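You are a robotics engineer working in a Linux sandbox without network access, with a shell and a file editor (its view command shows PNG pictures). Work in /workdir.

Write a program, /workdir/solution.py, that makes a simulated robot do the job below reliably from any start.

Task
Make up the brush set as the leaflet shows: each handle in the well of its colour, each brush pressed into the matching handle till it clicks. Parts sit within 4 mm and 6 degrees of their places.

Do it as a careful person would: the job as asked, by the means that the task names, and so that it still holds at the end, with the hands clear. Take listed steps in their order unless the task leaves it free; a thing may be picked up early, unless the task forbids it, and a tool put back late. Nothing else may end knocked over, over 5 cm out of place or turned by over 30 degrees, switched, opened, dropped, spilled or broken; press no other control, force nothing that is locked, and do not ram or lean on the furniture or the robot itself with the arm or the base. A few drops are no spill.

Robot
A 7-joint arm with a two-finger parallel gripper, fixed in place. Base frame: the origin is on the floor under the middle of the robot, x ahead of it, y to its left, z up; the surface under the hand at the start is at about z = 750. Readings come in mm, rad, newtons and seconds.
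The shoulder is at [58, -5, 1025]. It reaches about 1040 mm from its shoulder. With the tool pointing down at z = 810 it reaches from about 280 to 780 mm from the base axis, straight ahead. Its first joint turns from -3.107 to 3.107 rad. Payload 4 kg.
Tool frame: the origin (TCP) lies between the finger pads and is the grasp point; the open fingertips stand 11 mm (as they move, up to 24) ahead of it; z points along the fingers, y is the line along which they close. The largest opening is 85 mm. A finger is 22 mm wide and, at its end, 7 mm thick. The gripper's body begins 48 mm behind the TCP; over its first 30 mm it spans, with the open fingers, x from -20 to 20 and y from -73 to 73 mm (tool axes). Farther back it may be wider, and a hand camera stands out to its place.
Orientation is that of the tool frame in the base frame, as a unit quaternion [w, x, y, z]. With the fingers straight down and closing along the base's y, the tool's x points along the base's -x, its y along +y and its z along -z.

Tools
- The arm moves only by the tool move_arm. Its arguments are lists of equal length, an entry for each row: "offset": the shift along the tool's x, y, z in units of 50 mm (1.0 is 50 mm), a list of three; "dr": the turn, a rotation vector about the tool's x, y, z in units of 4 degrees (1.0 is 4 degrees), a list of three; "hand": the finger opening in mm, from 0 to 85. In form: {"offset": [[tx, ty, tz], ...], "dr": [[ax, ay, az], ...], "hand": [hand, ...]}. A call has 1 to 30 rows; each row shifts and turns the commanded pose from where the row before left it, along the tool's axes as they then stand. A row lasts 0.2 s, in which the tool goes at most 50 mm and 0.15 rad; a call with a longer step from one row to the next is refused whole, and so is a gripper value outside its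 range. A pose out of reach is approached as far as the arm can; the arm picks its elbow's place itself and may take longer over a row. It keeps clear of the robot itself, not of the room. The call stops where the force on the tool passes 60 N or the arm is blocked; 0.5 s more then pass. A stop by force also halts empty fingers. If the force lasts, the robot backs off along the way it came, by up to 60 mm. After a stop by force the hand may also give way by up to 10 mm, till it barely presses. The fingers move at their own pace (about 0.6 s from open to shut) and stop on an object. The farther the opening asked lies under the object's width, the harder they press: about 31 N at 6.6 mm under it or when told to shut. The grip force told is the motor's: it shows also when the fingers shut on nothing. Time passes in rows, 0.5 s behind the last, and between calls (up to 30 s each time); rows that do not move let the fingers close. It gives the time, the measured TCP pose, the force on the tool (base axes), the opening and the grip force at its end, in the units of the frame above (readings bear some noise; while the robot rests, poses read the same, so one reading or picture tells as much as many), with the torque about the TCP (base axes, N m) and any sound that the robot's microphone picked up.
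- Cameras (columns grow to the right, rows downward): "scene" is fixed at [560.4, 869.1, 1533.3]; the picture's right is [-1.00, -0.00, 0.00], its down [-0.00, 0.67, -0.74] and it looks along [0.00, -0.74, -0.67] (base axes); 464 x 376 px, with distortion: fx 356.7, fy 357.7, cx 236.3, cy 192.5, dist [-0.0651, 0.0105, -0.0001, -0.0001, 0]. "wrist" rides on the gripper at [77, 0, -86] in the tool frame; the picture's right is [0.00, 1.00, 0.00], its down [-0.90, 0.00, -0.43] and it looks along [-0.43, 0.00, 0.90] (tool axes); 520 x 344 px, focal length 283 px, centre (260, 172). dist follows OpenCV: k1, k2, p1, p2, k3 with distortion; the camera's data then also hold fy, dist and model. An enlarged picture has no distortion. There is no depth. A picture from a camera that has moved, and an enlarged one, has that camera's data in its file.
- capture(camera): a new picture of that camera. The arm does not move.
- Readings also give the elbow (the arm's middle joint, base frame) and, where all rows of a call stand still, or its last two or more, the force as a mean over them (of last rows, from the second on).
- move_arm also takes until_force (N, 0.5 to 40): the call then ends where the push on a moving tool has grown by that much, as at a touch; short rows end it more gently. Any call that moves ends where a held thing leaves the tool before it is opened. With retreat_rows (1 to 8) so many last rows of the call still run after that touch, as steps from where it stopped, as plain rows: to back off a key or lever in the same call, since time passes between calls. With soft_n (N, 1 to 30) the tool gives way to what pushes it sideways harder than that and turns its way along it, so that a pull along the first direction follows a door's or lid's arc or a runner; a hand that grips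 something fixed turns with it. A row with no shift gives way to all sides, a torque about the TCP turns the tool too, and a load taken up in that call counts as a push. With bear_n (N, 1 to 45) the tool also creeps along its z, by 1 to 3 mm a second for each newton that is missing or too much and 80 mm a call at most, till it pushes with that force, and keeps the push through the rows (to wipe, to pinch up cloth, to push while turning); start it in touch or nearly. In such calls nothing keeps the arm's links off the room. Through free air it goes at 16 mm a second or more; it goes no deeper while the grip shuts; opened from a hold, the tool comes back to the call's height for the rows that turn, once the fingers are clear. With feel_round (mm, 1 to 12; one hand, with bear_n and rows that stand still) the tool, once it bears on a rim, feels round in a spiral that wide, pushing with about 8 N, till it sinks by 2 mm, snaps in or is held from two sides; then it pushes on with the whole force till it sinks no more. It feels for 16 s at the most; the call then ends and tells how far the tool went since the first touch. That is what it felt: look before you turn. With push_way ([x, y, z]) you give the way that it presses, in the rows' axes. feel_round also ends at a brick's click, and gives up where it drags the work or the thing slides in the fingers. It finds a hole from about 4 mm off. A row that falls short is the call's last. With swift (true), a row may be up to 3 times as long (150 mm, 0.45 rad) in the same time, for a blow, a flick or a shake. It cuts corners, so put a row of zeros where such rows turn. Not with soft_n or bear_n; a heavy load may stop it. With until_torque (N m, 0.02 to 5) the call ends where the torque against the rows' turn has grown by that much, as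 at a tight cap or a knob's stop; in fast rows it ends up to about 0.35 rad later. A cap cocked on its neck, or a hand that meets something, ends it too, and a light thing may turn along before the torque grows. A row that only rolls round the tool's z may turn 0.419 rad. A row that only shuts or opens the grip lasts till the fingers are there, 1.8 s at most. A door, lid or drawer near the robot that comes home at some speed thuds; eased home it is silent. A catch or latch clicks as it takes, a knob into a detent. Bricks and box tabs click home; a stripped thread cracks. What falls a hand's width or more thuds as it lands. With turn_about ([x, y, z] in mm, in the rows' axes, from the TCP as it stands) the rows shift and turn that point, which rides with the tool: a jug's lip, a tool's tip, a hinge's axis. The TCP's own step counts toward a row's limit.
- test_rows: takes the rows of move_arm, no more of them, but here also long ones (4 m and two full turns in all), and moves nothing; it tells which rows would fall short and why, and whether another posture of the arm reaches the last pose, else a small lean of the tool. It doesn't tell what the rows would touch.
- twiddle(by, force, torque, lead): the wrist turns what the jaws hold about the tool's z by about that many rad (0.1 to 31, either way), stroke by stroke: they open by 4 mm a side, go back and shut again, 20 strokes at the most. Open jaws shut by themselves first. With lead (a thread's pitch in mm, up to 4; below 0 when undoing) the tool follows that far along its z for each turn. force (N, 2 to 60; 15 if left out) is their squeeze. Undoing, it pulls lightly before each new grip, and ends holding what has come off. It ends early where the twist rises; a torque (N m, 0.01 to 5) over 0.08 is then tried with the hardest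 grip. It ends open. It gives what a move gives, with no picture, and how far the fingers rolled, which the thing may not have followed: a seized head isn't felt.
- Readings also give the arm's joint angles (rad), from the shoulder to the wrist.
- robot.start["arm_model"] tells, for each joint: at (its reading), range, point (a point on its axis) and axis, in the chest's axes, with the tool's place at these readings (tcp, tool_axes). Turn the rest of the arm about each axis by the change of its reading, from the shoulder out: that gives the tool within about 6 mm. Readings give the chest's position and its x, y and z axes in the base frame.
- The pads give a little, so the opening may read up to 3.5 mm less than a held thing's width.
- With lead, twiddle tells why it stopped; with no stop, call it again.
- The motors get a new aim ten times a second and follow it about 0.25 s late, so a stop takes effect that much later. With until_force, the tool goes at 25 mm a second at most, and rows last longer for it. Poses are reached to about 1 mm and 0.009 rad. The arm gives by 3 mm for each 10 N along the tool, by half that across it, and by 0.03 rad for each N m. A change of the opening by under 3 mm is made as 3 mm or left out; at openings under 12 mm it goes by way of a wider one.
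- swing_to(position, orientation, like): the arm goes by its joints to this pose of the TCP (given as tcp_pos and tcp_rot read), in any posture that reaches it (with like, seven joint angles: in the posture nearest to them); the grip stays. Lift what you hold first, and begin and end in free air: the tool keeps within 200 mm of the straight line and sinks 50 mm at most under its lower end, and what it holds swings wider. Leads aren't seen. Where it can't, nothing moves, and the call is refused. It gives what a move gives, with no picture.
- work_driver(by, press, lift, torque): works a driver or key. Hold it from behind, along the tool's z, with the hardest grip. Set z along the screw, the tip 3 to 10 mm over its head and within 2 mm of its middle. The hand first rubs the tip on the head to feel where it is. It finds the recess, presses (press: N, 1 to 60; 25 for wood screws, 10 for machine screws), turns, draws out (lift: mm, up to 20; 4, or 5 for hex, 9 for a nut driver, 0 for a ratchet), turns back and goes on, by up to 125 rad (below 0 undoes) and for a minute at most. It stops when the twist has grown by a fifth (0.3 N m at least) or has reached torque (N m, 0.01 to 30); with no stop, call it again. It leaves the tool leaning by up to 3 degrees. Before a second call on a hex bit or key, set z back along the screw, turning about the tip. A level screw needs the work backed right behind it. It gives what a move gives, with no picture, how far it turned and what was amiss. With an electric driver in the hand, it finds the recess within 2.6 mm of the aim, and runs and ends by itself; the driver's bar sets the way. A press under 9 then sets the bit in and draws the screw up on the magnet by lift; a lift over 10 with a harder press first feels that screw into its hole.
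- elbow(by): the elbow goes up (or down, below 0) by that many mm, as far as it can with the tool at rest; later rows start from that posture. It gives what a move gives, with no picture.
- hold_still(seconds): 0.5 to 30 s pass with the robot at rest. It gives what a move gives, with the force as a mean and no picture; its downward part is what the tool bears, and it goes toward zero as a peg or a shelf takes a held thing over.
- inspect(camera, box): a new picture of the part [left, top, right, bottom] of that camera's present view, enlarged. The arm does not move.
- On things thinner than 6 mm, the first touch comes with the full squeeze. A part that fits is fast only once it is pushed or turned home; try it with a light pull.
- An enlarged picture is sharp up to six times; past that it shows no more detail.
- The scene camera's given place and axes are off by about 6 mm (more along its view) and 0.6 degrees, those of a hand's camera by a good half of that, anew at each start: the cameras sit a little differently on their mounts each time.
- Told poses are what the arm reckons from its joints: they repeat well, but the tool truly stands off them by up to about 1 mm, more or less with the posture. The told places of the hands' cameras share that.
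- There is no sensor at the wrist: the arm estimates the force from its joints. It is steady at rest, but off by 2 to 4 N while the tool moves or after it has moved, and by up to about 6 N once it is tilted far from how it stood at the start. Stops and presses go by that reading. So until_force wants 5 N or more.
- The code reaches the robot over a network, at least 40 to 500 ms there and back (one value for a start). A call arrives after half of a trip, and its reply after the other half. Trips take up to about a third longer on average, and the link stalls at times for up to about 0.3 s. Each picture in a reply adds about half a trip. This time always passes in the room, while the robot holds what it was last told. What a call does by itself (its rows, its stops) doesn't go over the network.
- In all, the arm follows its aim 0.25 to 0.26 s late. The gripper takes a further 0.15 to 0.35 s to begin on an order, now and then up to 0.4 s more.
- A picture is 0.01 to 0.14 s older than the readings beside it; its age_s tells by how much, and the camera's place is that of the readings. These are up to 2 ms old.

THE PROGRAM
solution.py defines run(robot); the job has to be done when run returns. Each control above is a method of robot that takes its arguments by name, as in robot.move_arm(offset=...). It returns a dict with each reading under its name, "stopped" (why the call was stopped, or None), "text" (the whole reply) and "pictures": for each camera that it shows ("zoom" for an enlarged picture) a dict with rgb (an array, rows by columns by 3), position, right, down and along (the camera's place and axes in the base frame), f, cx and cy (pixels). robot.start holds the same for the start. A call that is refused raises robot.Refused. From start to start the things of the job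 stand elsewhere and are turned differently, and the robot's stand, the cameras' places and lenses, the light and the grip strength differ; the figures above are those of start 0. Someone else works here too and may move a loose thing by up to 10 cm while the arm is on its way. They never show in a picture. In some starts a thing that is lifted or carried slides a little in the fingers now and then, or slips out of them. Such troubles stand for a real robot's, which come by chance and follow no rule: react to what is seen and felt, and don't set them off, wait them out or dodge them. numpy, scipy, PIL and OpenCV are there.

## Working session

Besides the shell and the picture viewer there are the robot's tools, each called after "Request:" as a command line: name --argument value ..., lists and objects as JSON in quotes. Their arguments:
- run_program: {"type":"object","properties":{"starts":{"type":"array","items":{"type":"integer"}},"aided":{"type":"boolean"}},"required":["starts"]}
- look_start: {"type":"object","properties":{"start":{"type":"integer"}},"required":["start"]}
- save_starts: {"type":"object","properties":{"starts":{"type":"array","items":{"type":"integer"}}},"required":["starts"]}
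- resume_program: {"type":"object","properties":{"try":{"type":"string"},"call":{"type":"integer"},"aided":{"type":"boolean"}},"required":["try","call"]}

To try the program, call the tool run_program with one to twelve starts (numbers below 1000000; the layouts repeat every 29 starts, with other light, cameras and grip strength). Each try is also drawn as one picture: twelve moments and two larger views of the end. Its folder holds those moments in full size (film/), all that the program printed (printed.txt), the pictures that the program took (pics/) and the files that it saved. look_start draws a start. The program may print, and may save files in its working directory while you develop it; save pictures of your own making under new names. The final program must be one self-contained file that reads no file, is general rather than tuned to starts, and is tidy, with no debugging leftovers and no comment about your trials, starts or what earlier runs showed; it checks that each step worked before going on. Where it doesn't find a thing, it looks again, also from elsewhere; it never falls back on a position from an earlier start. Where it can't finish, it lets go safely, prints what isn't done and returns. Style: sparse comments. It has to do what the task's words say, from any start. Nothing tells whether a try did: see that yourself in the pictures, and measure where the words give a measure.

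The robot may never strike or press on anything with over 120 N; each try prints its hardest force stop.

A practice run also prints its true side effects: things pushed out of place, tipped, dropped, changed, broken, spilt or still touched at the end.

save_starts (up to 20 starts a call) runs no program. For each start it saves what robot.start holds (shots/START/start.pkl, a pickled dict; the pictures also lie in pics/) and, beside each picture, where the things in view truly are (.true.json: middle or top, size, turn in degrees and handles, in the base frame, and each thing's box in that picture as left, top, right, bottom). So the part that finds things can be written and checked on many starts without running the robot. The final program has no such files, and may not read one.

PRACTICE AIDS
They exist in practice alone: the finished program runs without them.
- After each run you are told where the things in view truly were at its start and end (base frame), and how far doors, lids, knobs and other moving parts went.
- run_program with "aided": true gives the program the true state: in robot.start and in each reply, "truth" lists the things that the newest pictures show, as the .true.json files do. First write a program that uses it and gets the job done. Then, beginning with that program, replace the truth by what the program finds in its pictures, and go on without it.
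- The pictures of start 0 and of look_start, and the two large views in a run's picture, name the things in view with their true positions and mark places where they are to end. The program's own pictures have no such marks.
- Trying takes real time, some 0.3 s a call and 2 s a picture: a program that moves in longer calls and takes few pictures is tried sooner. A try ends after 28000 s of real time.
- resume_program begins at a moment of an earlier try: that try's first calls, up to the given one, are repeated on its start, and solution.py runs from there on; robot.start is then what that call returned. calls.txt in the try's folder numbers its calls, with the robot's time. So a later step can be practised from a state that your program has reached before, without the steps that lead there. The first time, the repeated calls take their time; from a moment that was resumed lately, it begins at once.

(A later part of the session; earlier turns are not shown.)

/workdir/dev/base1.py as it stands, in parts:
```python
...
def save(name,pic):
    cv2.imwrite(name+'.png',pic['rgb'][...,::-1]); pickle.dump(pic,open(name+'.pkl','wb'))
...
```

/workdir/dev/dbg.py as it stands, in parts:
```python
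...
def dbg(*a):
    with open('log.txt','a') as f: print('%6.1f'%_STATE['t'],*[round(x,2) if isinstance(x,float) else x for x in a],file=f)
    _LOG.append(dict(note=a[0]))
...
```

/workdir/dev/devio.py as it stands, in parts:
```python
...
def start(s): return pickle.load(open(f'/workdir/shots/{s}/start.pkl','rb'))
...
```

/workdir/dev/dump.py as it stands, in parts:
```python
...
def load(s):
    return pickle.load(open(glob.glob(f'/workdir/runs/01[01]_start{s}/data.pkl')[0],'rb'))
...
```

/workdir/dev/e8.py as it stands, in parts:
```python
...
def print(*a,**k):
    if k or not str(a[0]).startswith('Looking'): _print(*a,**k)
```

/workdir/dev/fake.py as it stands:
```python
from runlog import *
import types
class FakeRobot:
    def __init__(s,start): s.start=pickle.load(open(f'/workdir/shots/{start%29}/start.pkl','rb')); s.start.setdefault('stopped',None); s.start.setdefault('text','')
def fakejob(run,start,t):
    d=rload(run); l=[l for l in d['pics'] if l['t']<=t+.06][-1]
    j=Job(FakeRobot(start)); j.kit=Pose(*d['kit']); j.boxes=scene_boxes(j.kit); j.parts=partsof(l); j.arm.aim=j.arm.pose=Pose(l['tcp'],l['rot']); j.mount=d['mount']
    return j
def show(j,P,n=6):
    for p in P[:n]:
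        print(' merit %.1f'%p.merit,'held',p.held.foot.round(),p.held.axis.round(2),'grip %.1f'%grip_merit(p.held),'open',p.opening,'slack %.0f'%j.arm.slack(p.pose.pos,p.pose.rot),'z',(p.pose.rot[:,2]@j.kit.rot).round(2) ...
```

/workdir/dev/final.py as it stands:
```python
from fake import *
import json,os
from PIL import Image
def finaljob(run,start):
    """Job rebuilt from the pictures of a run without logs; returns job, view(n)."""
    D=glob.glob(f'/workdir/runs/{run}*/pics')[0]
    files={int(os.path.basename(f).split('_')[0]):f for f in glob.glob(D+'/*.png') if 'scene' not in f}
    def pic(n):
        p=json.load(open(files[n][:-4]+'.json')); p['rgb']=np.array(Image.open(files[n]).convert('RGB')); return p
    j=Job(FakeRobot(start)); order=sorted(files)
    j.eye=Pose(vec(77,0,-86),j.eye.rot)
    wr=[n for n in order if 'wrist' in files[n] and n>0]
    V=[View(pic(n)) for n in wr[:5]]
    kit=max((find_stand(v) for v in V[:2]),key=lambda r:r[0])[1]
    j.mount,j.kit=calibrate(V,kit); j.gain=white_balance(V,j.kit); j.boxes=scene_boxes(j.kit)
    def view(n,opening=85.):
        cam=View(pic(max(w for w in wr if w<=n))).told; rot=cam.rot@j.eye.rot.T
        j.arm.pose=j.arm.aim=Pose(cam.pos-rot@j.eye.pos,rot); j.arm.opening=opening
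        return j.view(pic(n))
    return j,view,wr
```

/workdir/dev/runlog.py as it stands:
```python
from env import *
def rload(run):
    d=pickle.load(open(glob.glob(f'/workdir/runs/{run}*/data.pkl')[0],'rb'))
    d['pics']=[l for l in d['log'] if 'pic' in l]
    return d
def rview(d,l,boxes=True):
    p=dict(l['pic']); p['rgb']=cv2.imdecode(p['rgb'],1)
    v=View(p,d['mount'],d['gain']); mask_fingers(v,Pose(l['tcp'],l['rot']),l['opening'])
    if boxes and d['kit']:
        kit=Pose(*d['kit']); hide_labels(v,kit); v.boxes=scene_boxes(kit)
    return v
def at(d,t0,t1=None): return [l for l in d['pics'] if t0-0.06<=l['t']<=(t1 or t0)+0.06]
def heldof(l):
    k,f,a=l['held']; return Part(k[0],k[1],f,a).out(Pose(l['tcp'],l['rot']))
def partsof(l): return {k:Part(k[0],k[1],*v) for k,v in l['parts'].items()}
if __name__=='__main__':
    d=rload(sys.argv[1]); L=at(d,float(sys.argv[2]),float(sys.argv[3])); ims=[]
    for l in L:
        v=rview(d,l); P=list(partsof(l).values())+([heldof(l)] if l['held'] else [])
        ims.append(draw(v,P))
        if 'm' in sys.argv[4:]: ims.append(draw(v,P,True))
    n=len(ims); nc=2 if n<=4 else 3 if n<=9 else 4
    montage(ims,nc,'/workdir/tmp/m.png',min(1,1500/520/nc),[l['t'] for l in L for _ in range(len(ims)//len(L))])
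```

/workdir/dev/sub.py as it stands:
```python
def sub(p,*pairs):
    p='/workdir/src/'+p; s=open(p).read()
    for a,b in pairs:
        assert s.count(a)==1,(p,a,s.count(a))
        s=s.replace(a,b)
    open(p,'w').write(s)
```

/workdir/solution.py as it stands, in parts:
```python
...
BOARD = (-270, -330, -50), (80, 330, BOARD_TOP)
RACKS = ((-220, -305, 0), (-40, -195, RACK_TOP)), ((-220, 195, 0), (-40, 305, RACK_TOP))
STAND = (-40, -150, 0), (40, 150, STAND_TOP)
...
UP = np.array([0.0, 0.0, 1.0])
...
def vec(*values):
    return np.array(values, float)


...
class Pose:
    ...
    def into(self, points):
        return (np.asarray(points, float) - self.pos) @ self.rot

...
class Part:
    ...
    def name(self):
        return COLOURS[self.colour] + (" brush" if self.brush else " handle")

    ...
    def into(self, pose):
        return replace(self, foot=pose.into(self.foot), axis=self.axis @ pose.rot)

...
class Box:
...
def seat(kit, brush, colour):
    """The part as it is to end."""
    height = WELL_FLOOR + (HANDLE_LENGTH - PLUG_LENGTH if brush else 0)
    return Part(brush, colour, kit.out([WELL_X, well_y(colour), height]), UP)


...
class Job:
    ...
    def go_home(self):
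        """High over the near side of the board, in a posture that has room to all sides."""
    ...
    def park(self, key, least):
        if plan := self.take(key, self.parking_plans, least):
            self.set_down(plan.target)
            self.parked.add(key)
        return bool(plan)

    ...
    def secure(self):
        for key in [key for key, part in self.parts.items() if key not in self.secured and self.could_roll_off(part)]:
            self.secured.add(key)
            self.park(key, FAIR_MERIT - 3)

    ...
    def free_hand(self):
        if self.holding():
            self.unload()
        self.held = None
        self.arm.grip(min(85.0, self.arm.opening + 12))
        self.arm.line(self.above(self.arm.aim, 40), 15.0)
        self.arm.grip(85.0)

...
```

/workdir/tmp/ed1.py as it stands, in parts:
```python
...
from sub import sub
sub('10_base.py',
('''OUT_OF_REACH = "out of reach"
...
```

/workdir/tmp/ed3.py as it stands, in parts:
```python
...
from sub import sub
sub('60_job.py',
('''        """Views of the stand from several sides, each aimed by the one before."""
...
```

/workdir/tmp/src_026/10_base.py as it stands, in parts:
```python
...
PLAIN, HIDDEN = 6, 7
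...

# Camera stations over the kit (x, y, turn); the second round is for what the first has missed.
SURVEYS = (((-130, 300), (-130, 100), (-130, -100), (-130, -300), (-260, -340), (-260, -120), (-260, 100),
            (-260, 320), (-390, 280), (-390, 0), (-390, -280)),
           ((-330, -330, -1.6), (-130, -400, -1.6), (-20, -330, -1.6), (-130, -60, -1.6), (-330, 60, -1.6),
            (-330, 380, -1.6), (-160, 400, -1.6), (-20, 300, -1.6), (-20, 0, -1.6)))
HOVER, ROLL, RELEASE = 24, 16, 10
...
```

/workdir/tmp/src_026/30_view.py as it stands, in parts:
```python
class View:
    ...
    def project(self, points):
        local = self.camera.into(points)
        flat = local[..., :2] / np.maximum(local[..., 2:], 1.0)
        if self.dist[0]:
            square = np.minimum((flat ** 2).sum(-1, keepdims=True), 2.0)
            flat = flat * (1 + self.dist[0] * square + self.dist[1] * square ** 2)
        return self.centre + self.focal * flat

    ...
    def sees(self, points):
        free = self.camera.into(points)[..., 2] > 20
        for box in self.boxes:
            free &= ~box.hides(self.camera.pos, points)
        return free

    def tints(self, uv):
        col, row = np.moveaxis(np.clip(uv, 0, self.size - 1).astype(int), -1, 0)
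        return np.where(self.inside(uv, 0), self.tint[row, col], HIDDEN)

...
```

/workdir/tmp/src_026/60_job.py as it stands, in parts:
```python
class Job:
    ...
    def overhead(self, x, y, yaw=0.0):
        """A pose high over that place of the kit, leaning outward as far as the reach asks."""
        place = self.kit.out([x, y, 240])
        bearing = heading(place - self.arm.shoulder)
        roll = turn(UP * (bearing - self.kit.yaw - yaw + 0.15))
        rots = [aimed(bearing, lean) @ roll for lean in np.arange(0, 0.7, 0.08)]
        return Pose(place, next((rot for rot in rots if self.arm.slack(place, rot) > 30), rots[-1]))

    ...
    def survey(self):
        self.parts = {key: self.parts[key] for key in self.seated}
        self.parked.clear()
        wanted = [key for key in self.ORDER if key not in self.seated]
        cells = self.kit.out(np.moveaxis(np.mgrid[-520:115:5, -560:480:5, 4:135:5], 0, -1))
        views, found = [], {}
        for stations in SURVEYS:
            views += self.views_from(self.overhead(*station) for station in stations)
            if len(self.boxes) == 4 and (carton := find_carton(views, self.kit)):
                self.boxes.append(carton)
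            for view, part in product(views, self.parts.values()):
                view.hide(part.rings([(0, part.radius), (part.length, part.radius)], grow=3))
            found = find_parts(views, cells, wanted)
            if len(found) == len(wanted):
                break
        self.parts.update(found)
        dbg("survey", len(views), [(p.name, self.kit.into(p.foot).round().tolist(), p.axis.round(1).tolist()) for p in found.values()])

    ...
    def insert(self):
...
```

View /workdir/tmp/m.png

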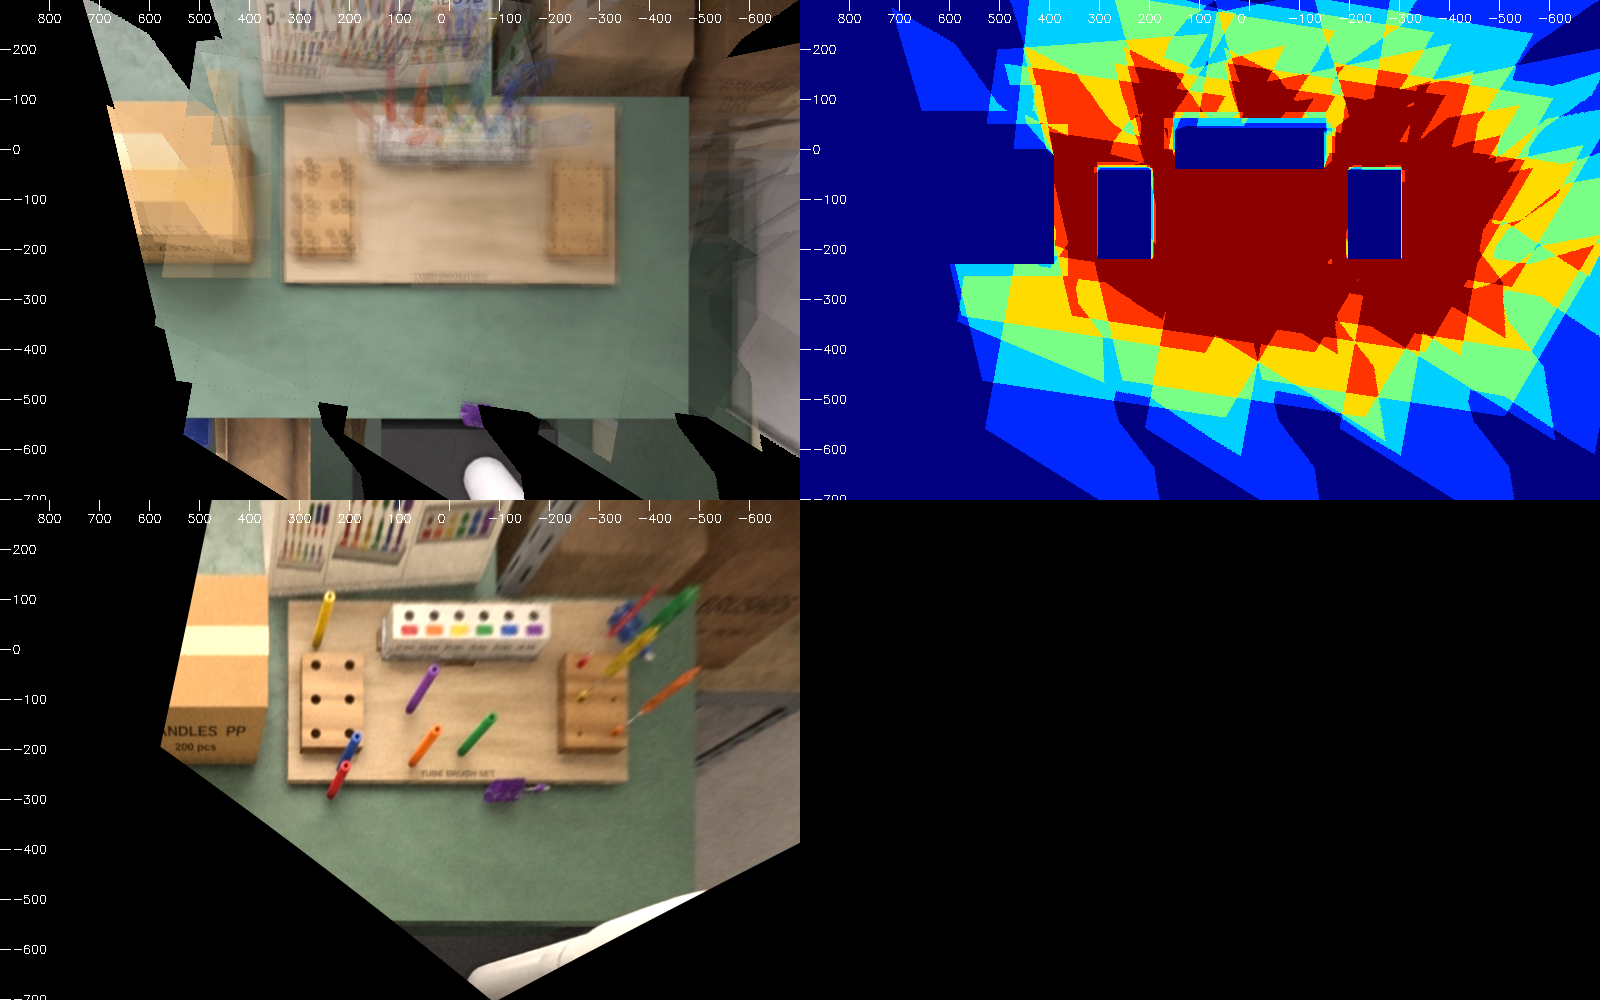

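```bash
cd /workdir; cp -r src tmp/src_026b; cat > dev/cov2.py <<'E'
from final import *
import sys
j,view,wr=finaljob('026_start270',270)
g=np.moveaxis(np.mgrid[-700:300:4.,-700:900:4.,15:16],0,-1)[:,:,0]
W=j.kit.out(g)
p0=json.load(open('/workdir/runs/026_start270/pics/594_wrist.json')); p0['rgb']=np.full((344,520,3),128,np.uint8)
def synth(st):
    pose=j.overhead(*st); j.arm.pose=pose
    R=pose.rot@j.eye.rot
    p=dict(p0,position=pose.out(j.eye.pos),right=R[:,0],down=R[:,1],along=R[:,2])
    return j.view(p),pose
def cover(sts):
    cov=np.zeros(g.shape[:2])
    for st in sts:
        v,pose=synth(st); cov+=(v.tints(v.project(W))!=HIDDEN)&v.sees(W.reshape(-1,3)).reshape(cov.shape)
    return cov
base=cover(SURVEYS[0]+SURVEYS[1])
C=[((-450,-380),(-450,-220),(-450,80),(-450,240),(-450,400),(-450,540)),
   ((-450,-380,-1.6),(-450,-230,-1.6),(-420,-80,-1.6),(-420,150,-1.6),(-450,280,-1.6),(-450,450,-1.6),(-450,600,-1.6)),
   ((-470,-340),(-470,-220),(-470,80),(-470,220),(-470,380),(-470,520),(-420,150,-1.6),(-420,-150,-1.6))]
out=[]
for cov in [base]+[base+cover(c) for c in C]:
    im=cv2.applyColorMap((np.clip(cov,0,6)*42).astype(np.uint8),cv2.COLORMAP_JET)[...,::-1]
    im=cv2.resize(np.ascontiguousarray(im[::-1,::-1]),None,fx=2,fy=2,interpolation=0)
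    cv2.rectangle(im,(int((898-640)/2),int((298-100)/2)),(int((898+478)/2),int((298+540)/2)),(255,255,255))
    out.append(im)
    m=(g[...,0]>-550)&(g[...,0]<-280)&(g[...,1]>-480)&(g[...,1]<620)
    print([(k,round((cov[m]<=k).mean(),3)) for k in (1,2,3)])
Image.fromarray(np.vstack([np.hstack(out[:2]),np.hstack(out[2:])])).save('/workdir/tmp/m.png')
E
cd dev; python3 cov2.py; cat e9.py e8.py ../build.sh surv.py
```

```text
[(1, np.float64(0.213)), (2, np.float64(0.347)), (3, np.float64(0.521))]
[(1, np.float64(0.008)), (2, np.float64(0.086)), (3, np.float64(0.155))]
[(1, np.float64(0.046)), (2, np.float64(0.067)), (3, np.float64(0.152))]
[(1, np.float64(0.0)), (2, np.float64(0.063)), (3, np.float64(0.092))]
# stress: the first insertion of some parts is given up at the stand; one brush is mis-known end for end
_insert=Job.insert; _done=set()
def _ins(self):
    k=self.held.key
    if k not in _done and k in ((False,2),(True,1),(True,4),(True,5)):
        _done.add(k); t=seat(self.kit,*k); self.draw_near(t); self.hover(t,14 if k[0] else 26)
        dbg('DROP',*self.held.name.split(),self.kit.into(self.arm.pose.pos).round()); raise Trouble('given up on purpose')
    return _insert(self)
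Job.insert=_ins
_survey=Job.survey
def _sur(self):
    _survey(self)
    for k in ((True,4),(True,5)):
        if k not in self.seated and k in self.parts and abs(self.parts[k].axis[2])<.3: self.parts[k]=self.parts[k].end_for_end
Job.survey=_sur


# ---- stress test: every part is dropped once on its way
_dropped=set(); _travel=Job.travel
def _drop_travel(self,goal,then=()):
    if self.held and self.held.key not in _dropped:
        rng=np.random.default_rng(int(abs(self.arm.pose.pos.sum())*1000)%2**31)
        for winding in self.arm.windings(goal):
            path=self.route(goal,winding,self.terrain(),25)
            if self.arm.can_follow(path+list(then)):
                _dropped.add(self.held.key); w=min(85,self.held.width+14)
                way=np.cumsum([np.linalg.norm(a.pos-b.pos)+8 for a,b in zip([self.arm.aim]+path,path)])
                n=int(np.searchsorted(way,rng.uniform(0,way[-1])))
                if n>20: self.arm.follow(path[:n-10]); path=path[n-10:]; n=10
                path=path[:n+4]; rows=self.arm.rows(path); n=max(0,n-1)
                rows['hand']=[0.]*n+[w]*(len(path)-n)
                self.arm.take(self.robot.move_arm(**rows)); self.arm.aim=self.arm.pose
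                self.arm.grip(w); self.arm.shift(40*UP)
                dbg('DROP',self.held.name,self.kit.into(path[min(n+1,len(path)-1)].out(self.held.middle)).round())
                self.held=None
                raise Trouble('dropped on purpose')
    return _travel(self,goal,then)
Job.travel=_drop_travel
_print=print
def print(*a,**k):
    if k or not str(a[0]).startswith('Looking'): _print(*a,**k)
#!/bin/sh
# build.sh dev|final
cd /workdir
python3 - "$1" <<'PY'
import glob,re,sys
text="\n\n\n".join(open(f).read().strip("\n") for f in sorted(glob.glob("src/[0-9]*.py")))+"\n"
if sys.argv[1]=="final": text=re.sub(r"(?m)^ *dbg[_a-z]*\(.*\n","",text)
else: text+="\n\n"+open("dev/dbg.py").read()
open("solution.py","w").write(text)
PY
python3 -m py_compile solution.py && wc -l solution.py
import sys,os; sys.path.insert(0,'/workdir/dev')
from runlog import *
from multiprocessing import Pool
def one(run):
    """Replays each survey of a logged run and compares with the truth."""
    d=pickle.load(open(f'/workdir/runs/{run}/data.pkl','rb')); kit=Pose(*d['kit'])
    counts=[int(l.split()[2]) for l in open(f'/workdir/runs/{run}/log.txt') if l.split()[1:2]==['survey']]
    cells=kit.out(np.moveaxis(np.mgrid[-520:115:5,-560:480:5,4:135:5],0,-1))
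    out=[]; pics=[]; i=0
    for l in d['log']:
        if 'pic' in l: pics.append(l)
        elif l['note']=='survey':
            L=pics[-counts[i]:]; i+=1
            V=[rview(d,x) for x in L]; seated=partsof(L[-1]); T={}
            for x in L: T.update(x['truth'])
            for v,p in product(V,seated.values()): v.hide(p.rings([(0,p.radius),(p.length,p.radius)],grow=3))
            wanted=[k for k in Job.ORDER if k not in seated]
            F=find_parts(V,cells,wanted)
            for k in wanted:
                t=T.get(tname(Part(*k,UP,UP)))
                e=np.linalg.norm(F[k].middle-t['centre']) if k in F and t else -1 if k not in F else 0
                out.append((run,L[-1]['t'],len(L),Part(*k,UP,UP).name,round(float(e),1)))
    return out
if __name__=='__main__':
    runs=[os.path.basename(r) for p in sys.argv[1:] for r in sorted(glob.glob(f'/workdir/runs/{p}_*')) if os.path.exists(r+'/data.pkl')]
    runs=[r for r in runs if pickle.load(open(f'/workdir/runs/{r}/data.pkl','rb'))['gain'].std()>0]
    R=[r for o in Pool(2).map(one,runs) for r in o]
    print(len(R))
    for r in R:
        if not 0<=r[4]<5: print(*r)
```

View /workdir/tmp/m.png

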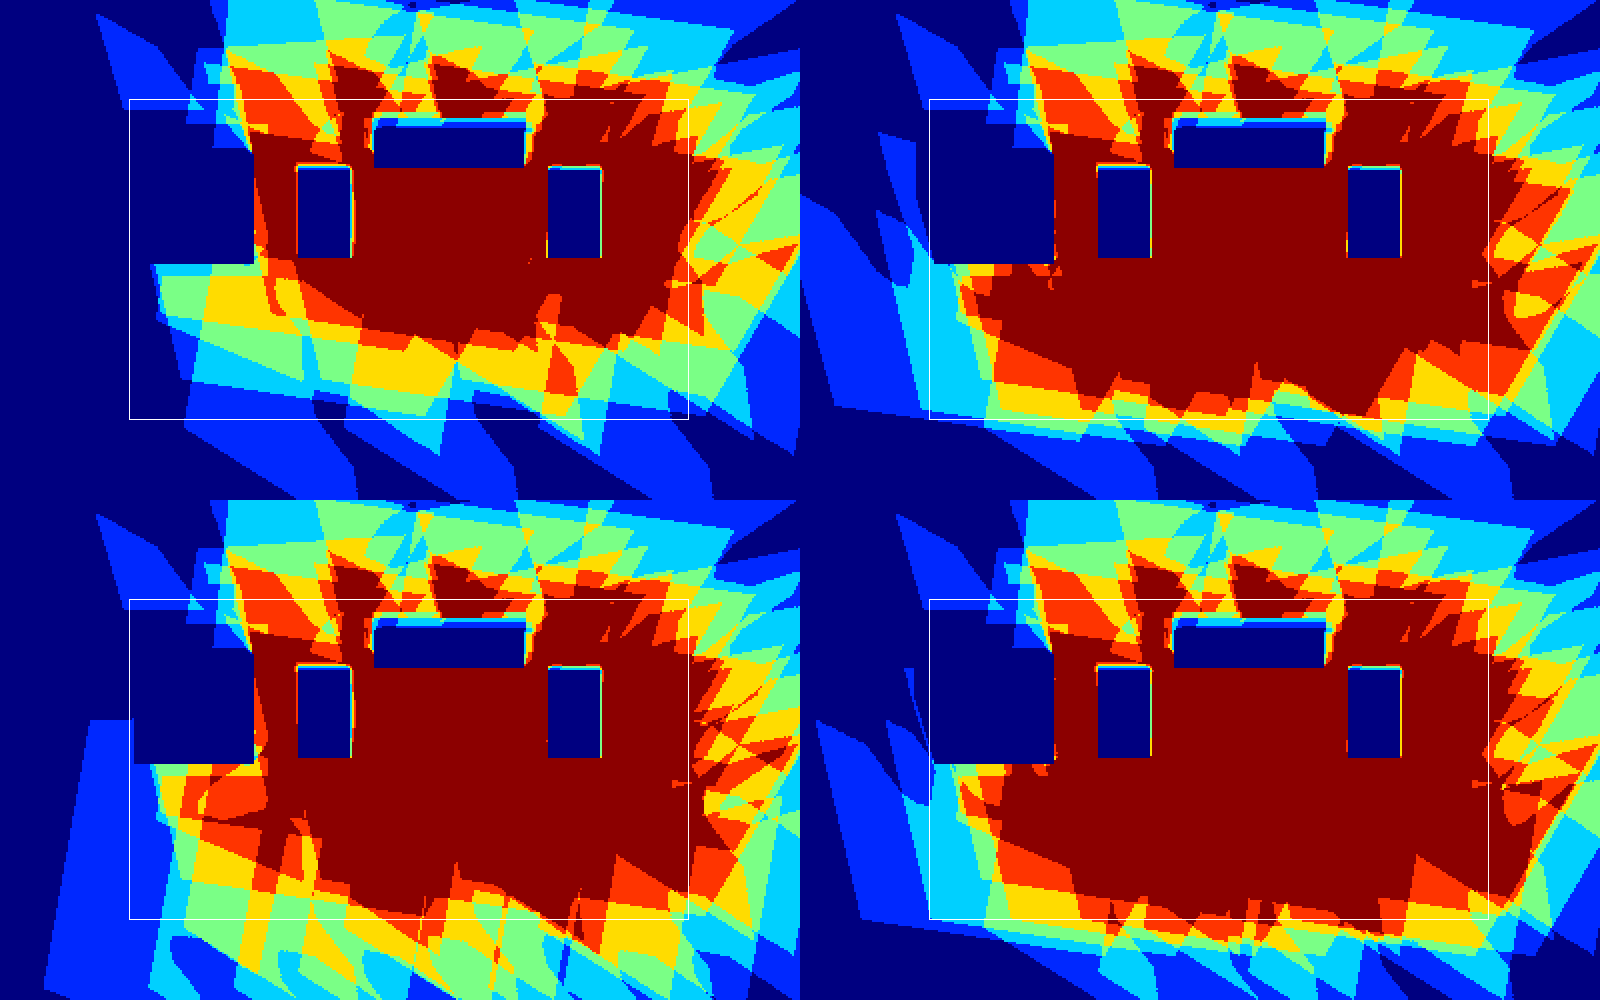

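```bash
cd /workdir; cat > tmp/ed.py <<'E'
import sys; sys.path.insert(0,'/workdir/dev')
from sub import sub
sub('10_base.py',
("(x, y, turn); the second round is for what the first has missed.","(x, y, turn); each further round is for what is still missing."),
("(-20, 300, -1.6), (-20, 0, -1.6)))","""(-20, 300, -1.6), (-20, 0, -1.6)),
           ((-420, 150, -1.6), (-420, -150, -1.6), (-470, -340), (-470, -220), (-470, 80), (-470, 220), (-470, 380),
            (-470, 520)))"""))
sub('60_job.py',("np.mgrid[-520:115:5, -560:480:5, 4:135:5]","np.mgrid[-570:115:5, -560:600:5, 4:135:5]"))
E
python3 tmp/ed.py; sed -i 's/-520:115:5,-560:480:5/-570:115:5,-560:600:5/' dev/surv.py
grep -n -E "^(5[2-4][0-9]) " runs/026_start270/calls.txt | awk '{printf "%s:%s:%s ", $1,$2,substr($4,1,4)}'; echo; cat dev/dbg.py
```

```text
520:520:689.8:test 521:521:693.2:move 522:522:696.0:move 523:523:696.1:test 524:524:699.4:move 525:525:700.8:move 526:526:700.9:capt 527:527:701.1:insp 528:528:701.7:insp 529:529:702.2:insp 530:530:703.7:move 531:531:704.7:move 532:532:705.7:move 533:533:707.7:move 534:534:710.2:move 535:535:711.0:move 536:536:712.2:move 537:537:714.4:move 538:538:715.6:move 539:539:716.9:move 540:540:718.1:move 541:541:718.2:test 542:542:718.4:test 543:543:721.4:move 544:544:724.0:move 545:545:726.8:move 546:546:729.4:move 547:547:729.5:capt 548:548:729.7:test 549:549:732.7:move 
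import pickle as _pk, os as _os, time as _time
_LOG=[]; _STATE={'truth':{}, 't':0}
def dbg(*a):
    with open('log.txt','a') as f: print('%6.1f'%_STATE['t'],*[round(x,2) if isinstance(x,float) else x for x in a],file=f)
    _LOG.append(dict(note=a[0]))
def dbg_reply(arm,reply):
    _STATE['t']=reply['t']; arm.force=np.array(reply['contact_force'],float)
    if reply['stopped'] or 'heard' in reply['text'] or 'short' in reply['text']:
        dbg('  reply',reply['stopped'],[l for l in reply['text'].split('\n') if 'heard' in l or 'short' in l][:2],arm.pose.pos.round(),arm.force)
def dbg_picture(job,picture):
    _LOG.append(dict(pic={k:(cv2.imencode('.png',v)[1] if k=='rgb' else v) for k,v in picture.items()},tcp=job.arm.pose.pos,rot=job.arm.pose.rot,opening=job.arm.opening,t=_STATE['t'],truth=dict(_STATE['truth']),
        held=job.held and (job.held.key,job.held.foot,job.held.axis),parts={k:(p.foot,p.axis) for k,p in job.parts.items()}))
def dbg_truth(job,part):
    t=_STATE['truth'].get(COLOURS[part.colour]+(' tube brush' if part.brush else ' brush handle'))
    return '' if t is None else 'err %s tilt %.0f/%d'%((part.middle-t['centre']).round(1),np.degrees(np.arccos(np.clip(part.axis[2],-1,1))),t['tilt'])
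def dbg_end(job):
    _pk.dump(dict(log=_LOG,mount=job.mount,gain=job.gain,kit=job.kit and (job.kit.pos,job.kit.rot)),open('data.pkl','wb'))
class _Spy:
    def __init__(s,r): s.r=r
    def __getattr__(s,n):
        f=getattr(s.r,n)
        if n not in('capture','inspect'): return f
        def g(**k):
            o=f(**k)
            if n=='capture': _STATE['truth']={}
            _STATE['truth'].update({t['name']:t for t in o.get('truth',[])}); return o
        return g
_run=run
def run(robot):
    t=_time.process_time()
    try: _run(_Spy(robot))
    finally: dbg('cpu',_time.process_time()-t)
def dbg_sync(arm):
    e=arm.pose.pos-arm.aim.pos; r=rotvec(arm.pose.rot@arm.aim.rot.T)
    with open('sync.txt','a') as f: print('%6.1f'%_STATE['t'],arm.aim.pos.round(),e.round(1),r.round(3),arm.joints.round(2),arm.stopped[:20],file=f)
def dbg_test(poses,text):
    if 'fall short' in text:
        with open('tests.txt','a') as f: print('%6.1f'%_STATE['t'],len(poses),poses[-1].pos.round(),poses[-1].rot[:,2].round(2),poses[-1].rot[:,0].round(2),text[:400].replace('\n',' '),file=f)
```

```bash
cd /workdir; cat > dev/e10.py <<'E'


# resume harness: all but the purple brush is seated already
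class _Resumed:
    def __init__(s,r):
        s.r=r; first=_pk.load(open('/workdir/shots/9/start.pkl','rb'))
        now=r.hold_still(seconds=0.5); pics=r.capture(camera='wrist')['pictures']
        s.start={**first,**{k:v for k,v in now.items() if k!='pictures'},'pictures':pics}
    def __getattr__(s,n): return getattr(s.r,n)
_find_kit=Job.find_kit
def _fk(self):
    self.kit=Pose(vec(729,79,750),np.eye(3)); self.go_home()
    _find_kit(self)
    self.seated=set(Job.ORDER[:-1]); self.parts={k:seat(self.kit,*k) for k in self.seated}
Job.find_kit=_fk
_run2=run
def run(robot): _run2(_Resumed(robot))
E
cat > dev/e10.py <<'E'


# resume harness: all but the purple brush is seated already
class _Resumed:
    def __init__(s,r):
        s.r=r; first=_pk.load(open('/workdir/shots/9/start.pkl','rb'))
        now=r.hold_still(seconds=0.5); pics=r.capture(camera='wrist')['pictures']
        s.start={**first,**{k:v for k,v in now.items() if k!='pictures'},'pictures':pics}
    def __getattr__(s,n): return getattr(s.r,n)
def _fk(self):
    self.kit=Pose(np.array(KIT_POS),np.array(KIT_ROT)); self.mount=np.array(MOUNT); self.gain=np.array(GAIN)
    self.boxes=[Box(self.kit,*box) for box in (BOARD,*RACKS,STAND)]
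    self.seated=set(Job.ORDER[:-1]); self.parts={k:seat(self.kit,*k) for k in self.seated}
Job.find_kit=_fk
_run2=run
def run(robot): _run2(_Resumed(robot))
E
cd dev; python3 - <<'E'
from final import *
j,view,wr=finaljob('026_start270',270)
open('/workdir/dev/e10.py','a').write(f"KIT_POS={j.kit.pos.tolist()}\nKIT_ROT={j.kit.rot.tolist()}\nMOUNT={j.mount.tolist()}\nGAIN={j.gain.tolist()}\n")
E
cd ..; ./build.sh dev; cat dev/e10.py >> solution.py
```

```text
1550 solution.py
```

Request:
resume_program --try "026_start270" --call 546 --aided true

```text
start 270: the program ran to its end; ended at 929 s after 148 calls; force stops 0; side effects: none; picture: runs/027_start270/film.png
truly, at the start (base frame, mm): red brush handle middle [438.0, 323.0, 785.0], turned 53.0 degrees; orange brush handle middle [491.0, 170.0, 797.0], turned -85.0 degrees; yellow brush handle middle [722.0, 357.0, 797.0], turned 66.0 degrees; green brush handle middle [512.0, 75.0, 797.0], turned 64.0 degrees; blue brush handle middle [478.0, 309.0, 797.0], turned -64.0 degrees; purple brush handle middle [595.0, 175.0, 797.0], turned -28.0 degrees; red tube brush middle [665.0, -138.0, 824.0], turned 0.0 degrees; orange tube brush middle [535.0, -202.0, 824.0], turned 0.0 degrees; yellow tube brush middle [600.0, -138.0, 824.0], turned 0.0 degrees; green tube brush middle [665.0, -202.0, 824.0], turned 0.0 degrees; blue tube brush middle [726.0, -240.0, 777.0], turned -80.0 degrees; purple tube brush middle [437.0, -30.0, 767.0], turned -177.0 degrees
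truly, at the end (base frame, mm): red brush handle middle [737.0, 195.0, 803.0], turned 63.0 degrees; orange brush handle middle [737.0, 148.0, 803.0], turned 11.0 degrees; yellow brush handle middle [737.0, 102.0, 803.0], turned 67.0 degrees; green brush handle middle [737.0, 56.0, 803.0], turned 67.0 degrees; blue brush handle middle [738.0, 10.0, 803.0], turned -65.0 degrees; purple brush handle middle [737.0, -36.0, 803.0], turned -13.0 degrees; red tube brush middle [737.0, 195.0, 885.0], turned 0.0 degrees; orange tube brush middle [737.0, 148.0, 885.0], turned 50.0 degrees; yellow tube brush middle [737.0, 102.0, 885.0], turned 1.0 degrees; green tube brush middle [737.0, 56.0, 885.0], turned 6.0 degrees; blue tube brush middle [738.0, 10.0, 885.0], turned 170.0 degrees; purple tube brush middle [737.0, -36.0, 885.0], turned -130.0 degrees; brush set kit board middle [635.0, 80.0, 764.0], turned -90.0 degrees; white brush stand middle [730.0, 80.0, 778.0], turned -90.0 degrees
The brush set is made up.
```

```bash
cd /workdir; cut -c1-220 runs/027_start270/log.txt; cut -c1-260 runs/027_start270/tests.txt | head -20; cat dev/summ.py
```

```text
 847.4 survey 28 [('purple brush', [-535.0, -132.0, 20.0], [0.1, 1.0, -0.0])]
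 868.8 examine purple brush 0.94 1.68 err [-0.3  0.4  1.2] tilt 90/90
 872.8 plan purple brush 5.3 [45.  0. 94.] [-0.5   0.   -0.87] 51.0 body
 894.0 held 0.73 [-3.2 -0.1  3. ] 0.93 0.87 err [ 0.2 -1.3  0.9] tilt 1/2
 894.0 socket [ 0.1  0.1 -0.3] 0.91 err [-0.5 -0.5  0.1] tilt 0/0
 898.1 aligned [ 0.2 -0.   5.4] [-0.002 -0.002  1.   ]
 900.1 pushed 10.6 [0.5 1.  4.8] False
 902.7   reply stopped in row 10: the force on the tool changed by as much as was asked; the commanded pose now lies on the row's line, as far along as the tool got ['heard: snap'] [735. -43. 930.] [0.5 2.1 2.1]
 902.7 press 1.3 [0.5 2.1 2.1] True 18
 915.2 confirm red brush 0.81 [ 0.6  0.7 -0.5] [-0.009 -0.005  1.   ] err [ 0.1 -0.2 -0.6] tilt 1/0
 915.2 confirm orange brush 0.82 [-3.3 -2.2 -1.6] [0.038 0.02  0.999] err [-0.9 -0.6 -1.8] tilt 2/0
 915.2 confirm yellow brush 0.66 [-1.2 -0.3 -1.2] [0.013 0.    1.   ] err [-0.2  0.1 -1.3] tilt 1/0
 915.2 confirm green brush 0.77 [ 1.1 -0.  -0.6] [-0.013 -0.002  1.   ] err [ 0.6  0.3 -0.7] tilt 1/0
 915.2 confirm blue brush 0.81 [ 0.4 -0.7  0.2] [-0.007  0.007  1.   ] err [-0.7  0.1  0.1] tilt 1/0
 915.2 confirm purple brush 0.8 [-0.6  0.1  0.2] [ 0.001 -0.005  1.   ] err [-0.1  0.2  0.1] tilt 0/0
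 929.2 cpu 19.17
import sys,glob,re,numpy as np
num=lambda s:[float(x) for x in re.findall(r'-?\d+\.?\d*(?:e[-+]\d+)?|nan',s)]
for f in sorted(glob.glob(f'/workdir/runs/{sys.argv[1]}*/log.txt')):
    L=open(f).read().split('\n'); out=[]; name=''; fmax=0; ex=0;pl=0; tilt=0
    for l in L:
        w=l.split()
        if len(w)<2: continue
        k=w[1]; n=num(l[6:]); t=w[0]
        if k=='plan':
            name=' '.join(w[2:4]); pl+=1
            if n[0]<1: out.append(f'{t} weakplan {name} {n[0]}')
        if k=='examine':
            ex+=1
            if not n[0]>.7 or (len(n)>4 and np.linalg.norm(n[2:5])>3): out.append(l[:90].strip())
        if k=='held' and (n[0]<.5 or np.linalg.norm(n[1:4])>4.5): out.append(name+' '+re.sub(' +',' ',l[:120]))
        if k=='pushed' and n[0]<10: out.append(f'{t} MISS {name} {n[0]}')
        if k=='aligned' and np.hypot(*n[:2])>1.2: out.append(l.strip()[:60])
        if k=='press':
            fmax=max(fmax,n[3])
            if 'False' in l: out.append(f'{t} noclick {name} {n[0]} {n[3]}')
        if k=='confirm':
            if not n[0]>.55 or abs(n[3])>2.5: out.append(re.sub(' +',' ',l[:70]))
            if 'tilt' in l: tilt=max(tilt,n[-1])
        if k in('TROUBLE','neighbour','secure','low') or 'thud' in l or 'short' in l: out.append(l.strip()[:130])
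        if k=='survey' and n[0]>11: out.append(l[:20])
    print('==',f.split('/')[-2],'examines',ex,'picks',pl,'noway',sum('no way' in l for l in L),'fmax',fmax,'tilt',tilt,L[-2][:25]); 
    for o in out: print('   ',o)cut: runs/027_start270/tests.txt: No such file or directory
```

View /workdir/runs/027_start270/film.png

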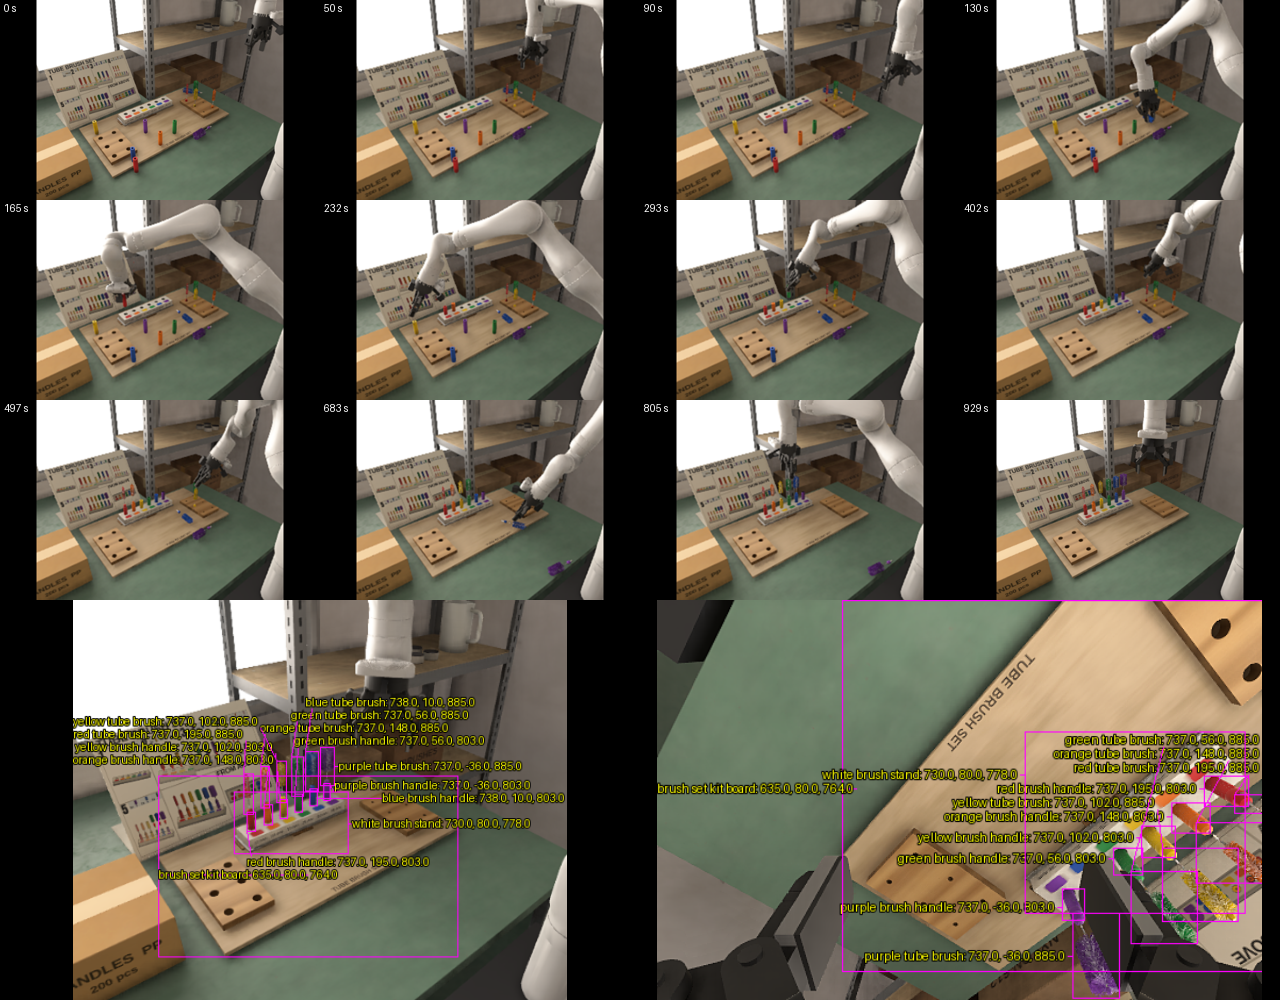

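```bash
cd /workdir; cat > dev/e11.py <<'E'


# stress: several parts are first laid along the near edge, then looked for again
_survey=Job.survey; _spots=parking_spots; _once=[]
def _sur(self):
    global parking_spots
    _survey(self)
    if _once: return
    _once.append(1)
    rng=np.random.default_rng(int(abs(self.kit.pos.sum())*1000)%2**31)
    keys=[self.ORDER[i] for i in rng.permutation(12)]
    self.secure()
    for y in (-390,-240,-90,60,210,360,510):
        def spots(part,upright,terrain,arm):
            out=[]
            for a in rng.uniform(0,2*np.pi,4):
                axis=UP if upright else vec(np.cos(a),np.sin(a),0)
                floor=self.kit.out([-505,y,0])
                out.append(replace(part,foot=floor if upright else floor+part.radius*UP-axis*part.length/2,axis=axis))
            return out
        parking_spots=spots
        while keys:
            k=keys.pop()
            try:
                if k in self.parts and self.park(k,-4):
                    dbg('DROP',*self.parts[k].name.split(),self.kit.into(self.parts[k].middle).round()); break
            except Trouble as t:
                dbg('setup trouble',t); parking_spots=_spots; self.free_hand(); _survey(self); break
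    parking_spots=_spots
    self.free_hand(); _survey(self)
Job.survey=_sur
E
./build.sh dev; cat dev/e11.py >> solution.py; (cd dev; nohup python3 surv.py 017 020 021 > ../tmp/surv.txt 2>&1 &) ; sleep 1; echo started
```

```text
1550 solution.py
started
```

Request:
run_program --starts '[9,6,13,21]' --aided true

```text
start 9: the program ran to its end; ended at 1403 s after 983 calls; force stops 0; side effects: none; picture: runs/028_start9/film.png
truly, at the start (base frame, mm): red brush handle middle [438.0, 323.0, 785.0], turned 53.0 degrees; orange brush handle middle [491.0, 170.0, 797.0], turned -85.0 degrees; yellow brush handle middle [722.0, 357.0, 797.0], turned 66.0 degrees; green brush handle middle [512.0, 75.0, 797.0], turned 64.0 degrees; blue brush handle middle [478.0, 309.0, 797.0], turned -64.0 degrees; purple brush handle middle [595.0, 175.0, 797.0], turned -28.0 degrees; red tube brush middle [665.0, -138.0, 824.0], turned 0.0 degrees; orange tube brush middle [535.0, -202.0, 824.0], turned 0.0 degrees; yellow tube brush middle [600.0, -138.0, 824.0], turned 0.0 degrees; green tube brush middle [665.0, -202.0, 824.0], turned 0.0 degrees; blue tube brush middle [726.0, -240.0, 777.0], turned -80.0 degrees; purple tube brush middle [437.0, -30.0, 767.0], turned -177.0 degrees
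truly, at the end (base frame, mm): red brush handle middle [738.0, 194.0, 803.0], turned 52.0 degrees; orange brush handle middle [738.0, 149.0, 803.0], turned -10.0 degrees; yellow brush handle middle [737.0, 102.0, 803.0], turned -91.0 degrees; green brush handle middle [739.0, 58.0, 803.0], turned 77.0 degrees; blue brush handle middle [737.0, 10.0, 803.0], turned -85.0 degrees; purple brush handle middle [737.0, -35.0, 803.0], turned -17.0 degrees; red tube brush middle [738.0, 194.0, 885.0], turned -16.0 degrees; orange tube brush middle [738.0, 149.0, 885.0], turned 0.0 degrees; yellow tube brush middle [737.0, 102.0, 885.0], turned 135.0 degrees; green tube brush middle [739.0, 58.0, 885.0], turned -3.0 degrees; blue tube brush middle [737.0, 10.0, 885.0], turned -37.0 degrees; purple tube brush middle [737.0, -35.0, 885.0], turned -130.0 degrees; brush set kit board middle [635.0, 80.0, 764.0], turned -90.0 degrees; white brush stand middle [730.0, 80.0, 778.0], turned -90.0 degrees
Looking again: stopped in row 15: the held thing left the tool; the commanded pose is now the measured one
The brush set is made up.

start 6: the program ran to its end; ended at 1395 s after 956 calls; force stops 0; side effects: none; picture: runs/028_start6/film.png
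truly, at the start (base frame, mm): red brush handle middle [442.0, -516.0, 797.0], turned -9.0 degrees; orange brush handle middle [606.0, -425.0, 759.0], turned 178.0 degrees; yellow brush handle middle [609.0, -618.0, 797.0], turned -73.0 degrees; green brush handle middle [470.0, -442.0, 785.0], turned 81.0 degrees; blue brush handle middle [421.0, -632.0, 797.0], turned -53.0 degrees; purple brush handle middle [372.0, -445.0, 785.0], turned -65.0 degrees; red tube brush middle [62.0, -665.0, 824.0], turned -90.0 degrees; orange tube brush middle [-2.0, -535.0, 824.0], turned -90.0 degrees; yellow tube brush middle [62.0, -600.0, 824.0], turned -90.0 degrees; green tube brush middle [-2.0, -665.0, 824.0], turned -90.0 degrees; blue tube brush middle [100.0, -500.0, 776.0], turned -147.0 degrees; purple tube brush middle [201.0, -516.0, 780.0], turned -27.0 degrees
truly, at the end (base frame, mm): red brush handle middle [394.0, -737.0, 803.0], turned 126.0 degrees; orange brush handle middle [348.0, -737.0, 803.0], turned -9.0 degrees; yellow brush handle middle [302.0, -737.0, 803.0], turned -53.0 degrees; green brush handle middle [257.0, -737.0, 803.0], turned 81.0 degrees; blue brush handle middle [211.0, -738.0, 803.0], turned -58.0 degrees; purple brush handle middle [164.0, -737.0, 803.0], turned -149.0 degrees; red tube brush middle [394.0, -737.0, 885.0], turned -105.0 degrees; orange tube brush middle [348.0, -737.0, 885.0], turned -80.0 degrees; yellow tube brush middle [302.0, -737.0, 885.0], turned 11.0 degrees; green tube brush middle [257.0, -737.0, 885.0], turned -95.0 degrees; blue tube brush middle [211.0, -738.0, 885.0], turned 160.0 degrees; purple tube brush middle [164.0, -737.0, 885.0], turned 137.0 degrees; brush set kit board middle [280.0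, -635.0, 764.0], turned 180.0 degrees
The brush set is made up.

start 13: the program ran to its end; ended at 1765 s after 1125 calls; force stops 0; side effects: set handle purple on the floor; picture: runs/028_start13/film.png
truly, at the start (base frame, mm): red brush handle middle [592.0, 312.0, 797.0], turned -94.0 degrees; orange brush handle middle [761.0, 417.0, 797.0], turned 154.0 degrees; yellow brush handle middle [613.0, 163.0, 797.0], turned -99.0 degrees; green brush handle middle [663.0, 263.0, 797.0], turned 70.0 degrees; blue brush handle middle [658.0, 210.0, 797.0], turned 94.0 degrees; purple brush handle middle [593.0, 480.0, 785.0], turned -148.0 degrees; red tube brush middle [715.0, -88.0, 824.0], turned 0.0 degrees; orange tube brush middle [585.0, -152.0, 824.0], turned 0.0 degrees; yellow tube brush middle [650.0, -88.0, 824.0], turned 0.0 degrees; green tube brush middle [715.0, -152.0, 824.0], turned 0.0 degrees; blue tube brush middle [572.0, -32.0, 776.0], turned 96.0 degrees; purple tube brush middle [760.0, -220.0, 768.0], turned -78.0 degrees; brush set kit board middle [685.0, 130.0, 764.0], turned -90.0 degrees; white brush stand middle [780.0, 130.0, 778.0], turned -90.0 degrees
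truly, at the end (base frame, mm): red brush handle middle [788.0, 244.0, 803.0], turned -89.0 degrees; orange brush handle middle [787.0, 199.0, 803.0], turned -161.0 degrees; yellow brush handle middle [787.0, 152.0, 803.0], turned -99.0 degrees; green brush handle middle [787.0, 106.0, 803.0], turned 45.0 degrees; blue brush handle middle [787.0, 61.0, 803.0], turned 89.0 degrees; red tube brush middle [788.0, 244.0, 885.0], turned 26.0 degrees; orange tube brush middle [787.0, 199.0, 885.0], turned -16.0 degrees; yellow tube brush middle [787.0, 152.0, 885.0], turned 44.0 degrees; green tube brush middle [787.0, 106.0, 885.0], turned 0.0 degrees; blue tube brush middle [788.0, 61.0, 885.0], turned -110.0 degrees; purple tube brush middle [764.0, -220.0, 768.0], turned 10.0 degrees; brush set kit board middle [685.0, 130.0, 764.0], turned -90.0 degrees
Looking again: the purple handle is not in sight
Looking again: the purple handle is not in sight
Looking again: the purple handle is not in sight
Looking again: the purple handle is not in sight
Not in place: purple handle, purple brush

start 21: the program ran to its end; ended at 1366 s after 828 calls; force stops 0; side effects: none; picture: runs/028_start21/film.png
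truly, at the start (base frame, mm): red brush handle middle [711.0, 400.0, 797.0], turned -114.0 degrees; orange brush handle middle [416.0, 372.0, 759.0], turned 95.0 degrees; yellow brush handle middle [484.0, 203.0, 797.0], turned 42.0 degrees; green brush handle middle [550.0, 215.0, 797.0], turned 167.0 degrees; blue brush handle middle [666.0, 14.0, 797.0], turned -2.0 degrees; purple brush handle middle [735.0, 267.0, 797.0], turned 156.0 degrees; red tube brush middle [665.0, -138.0, 824.0], turned 0.0 degrees; orange tube brush middle [535.0, -202.0, 824.0], turned 0.0 degrees; yellow tube brush middle [600.0, -138.0, 824.0], turned 0.0 degrees; green tube brush middle [665.0, -202.0, 824.0], turned 0.0 degrees; blue tube brush middle [643.0, 166.0, 776.0], turned -14.0 degrees; purple tube brush middle [428.0, -215.0, 767.0], turned -145.0 degrees; brush set kit board middle [635.0, 80.0, 764.0], turned -90.0 degrees
truly, at the end (base frame, mm): red brush handle middle [738.0, 194.0, 803.0], turned -116.0 degrees; orange brush handle middle [737.0, 148.0, 803.0], turned -71.0 degrees; yellow brush handle middle [737.0, 104.0, 803.0], turned -17.0 degrees; green brush handle middle [738.0, 56.0, 803.0], turned 86.0 degrees; blue brush handle middle [738.0, 11.0, 803.0], turned -9.0 degrees; purple brush handle middle [738.0, -36.0, 803.0], turned 172.0 degrees; red tube brush middle [738.0, 194.0, 885.0], turned -15.0 degrees; orange tube brush middle [737.0, 148.0, 885.0], turned 150.0 degrees; yellow tube brush middle [737.0, 104.0, 885.0], turned 130.0 degrees; green tube brush middle [738.0, 56.0, 885.0], turned 30.0 degrees; blue tube brush middle [738.0, 11.0, 885.0], turned -100.0 degrees; purple tube brush middle [738.0, -36.0, 885.0], turned 120.0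 degrees; brush set kit board middle [635.0, 80.0, 764.0], turned -90.0 degrees; white brush stand middle [730.0, 80.0, 778.0], turned -90.0 degrees
The brush set is made up.
```

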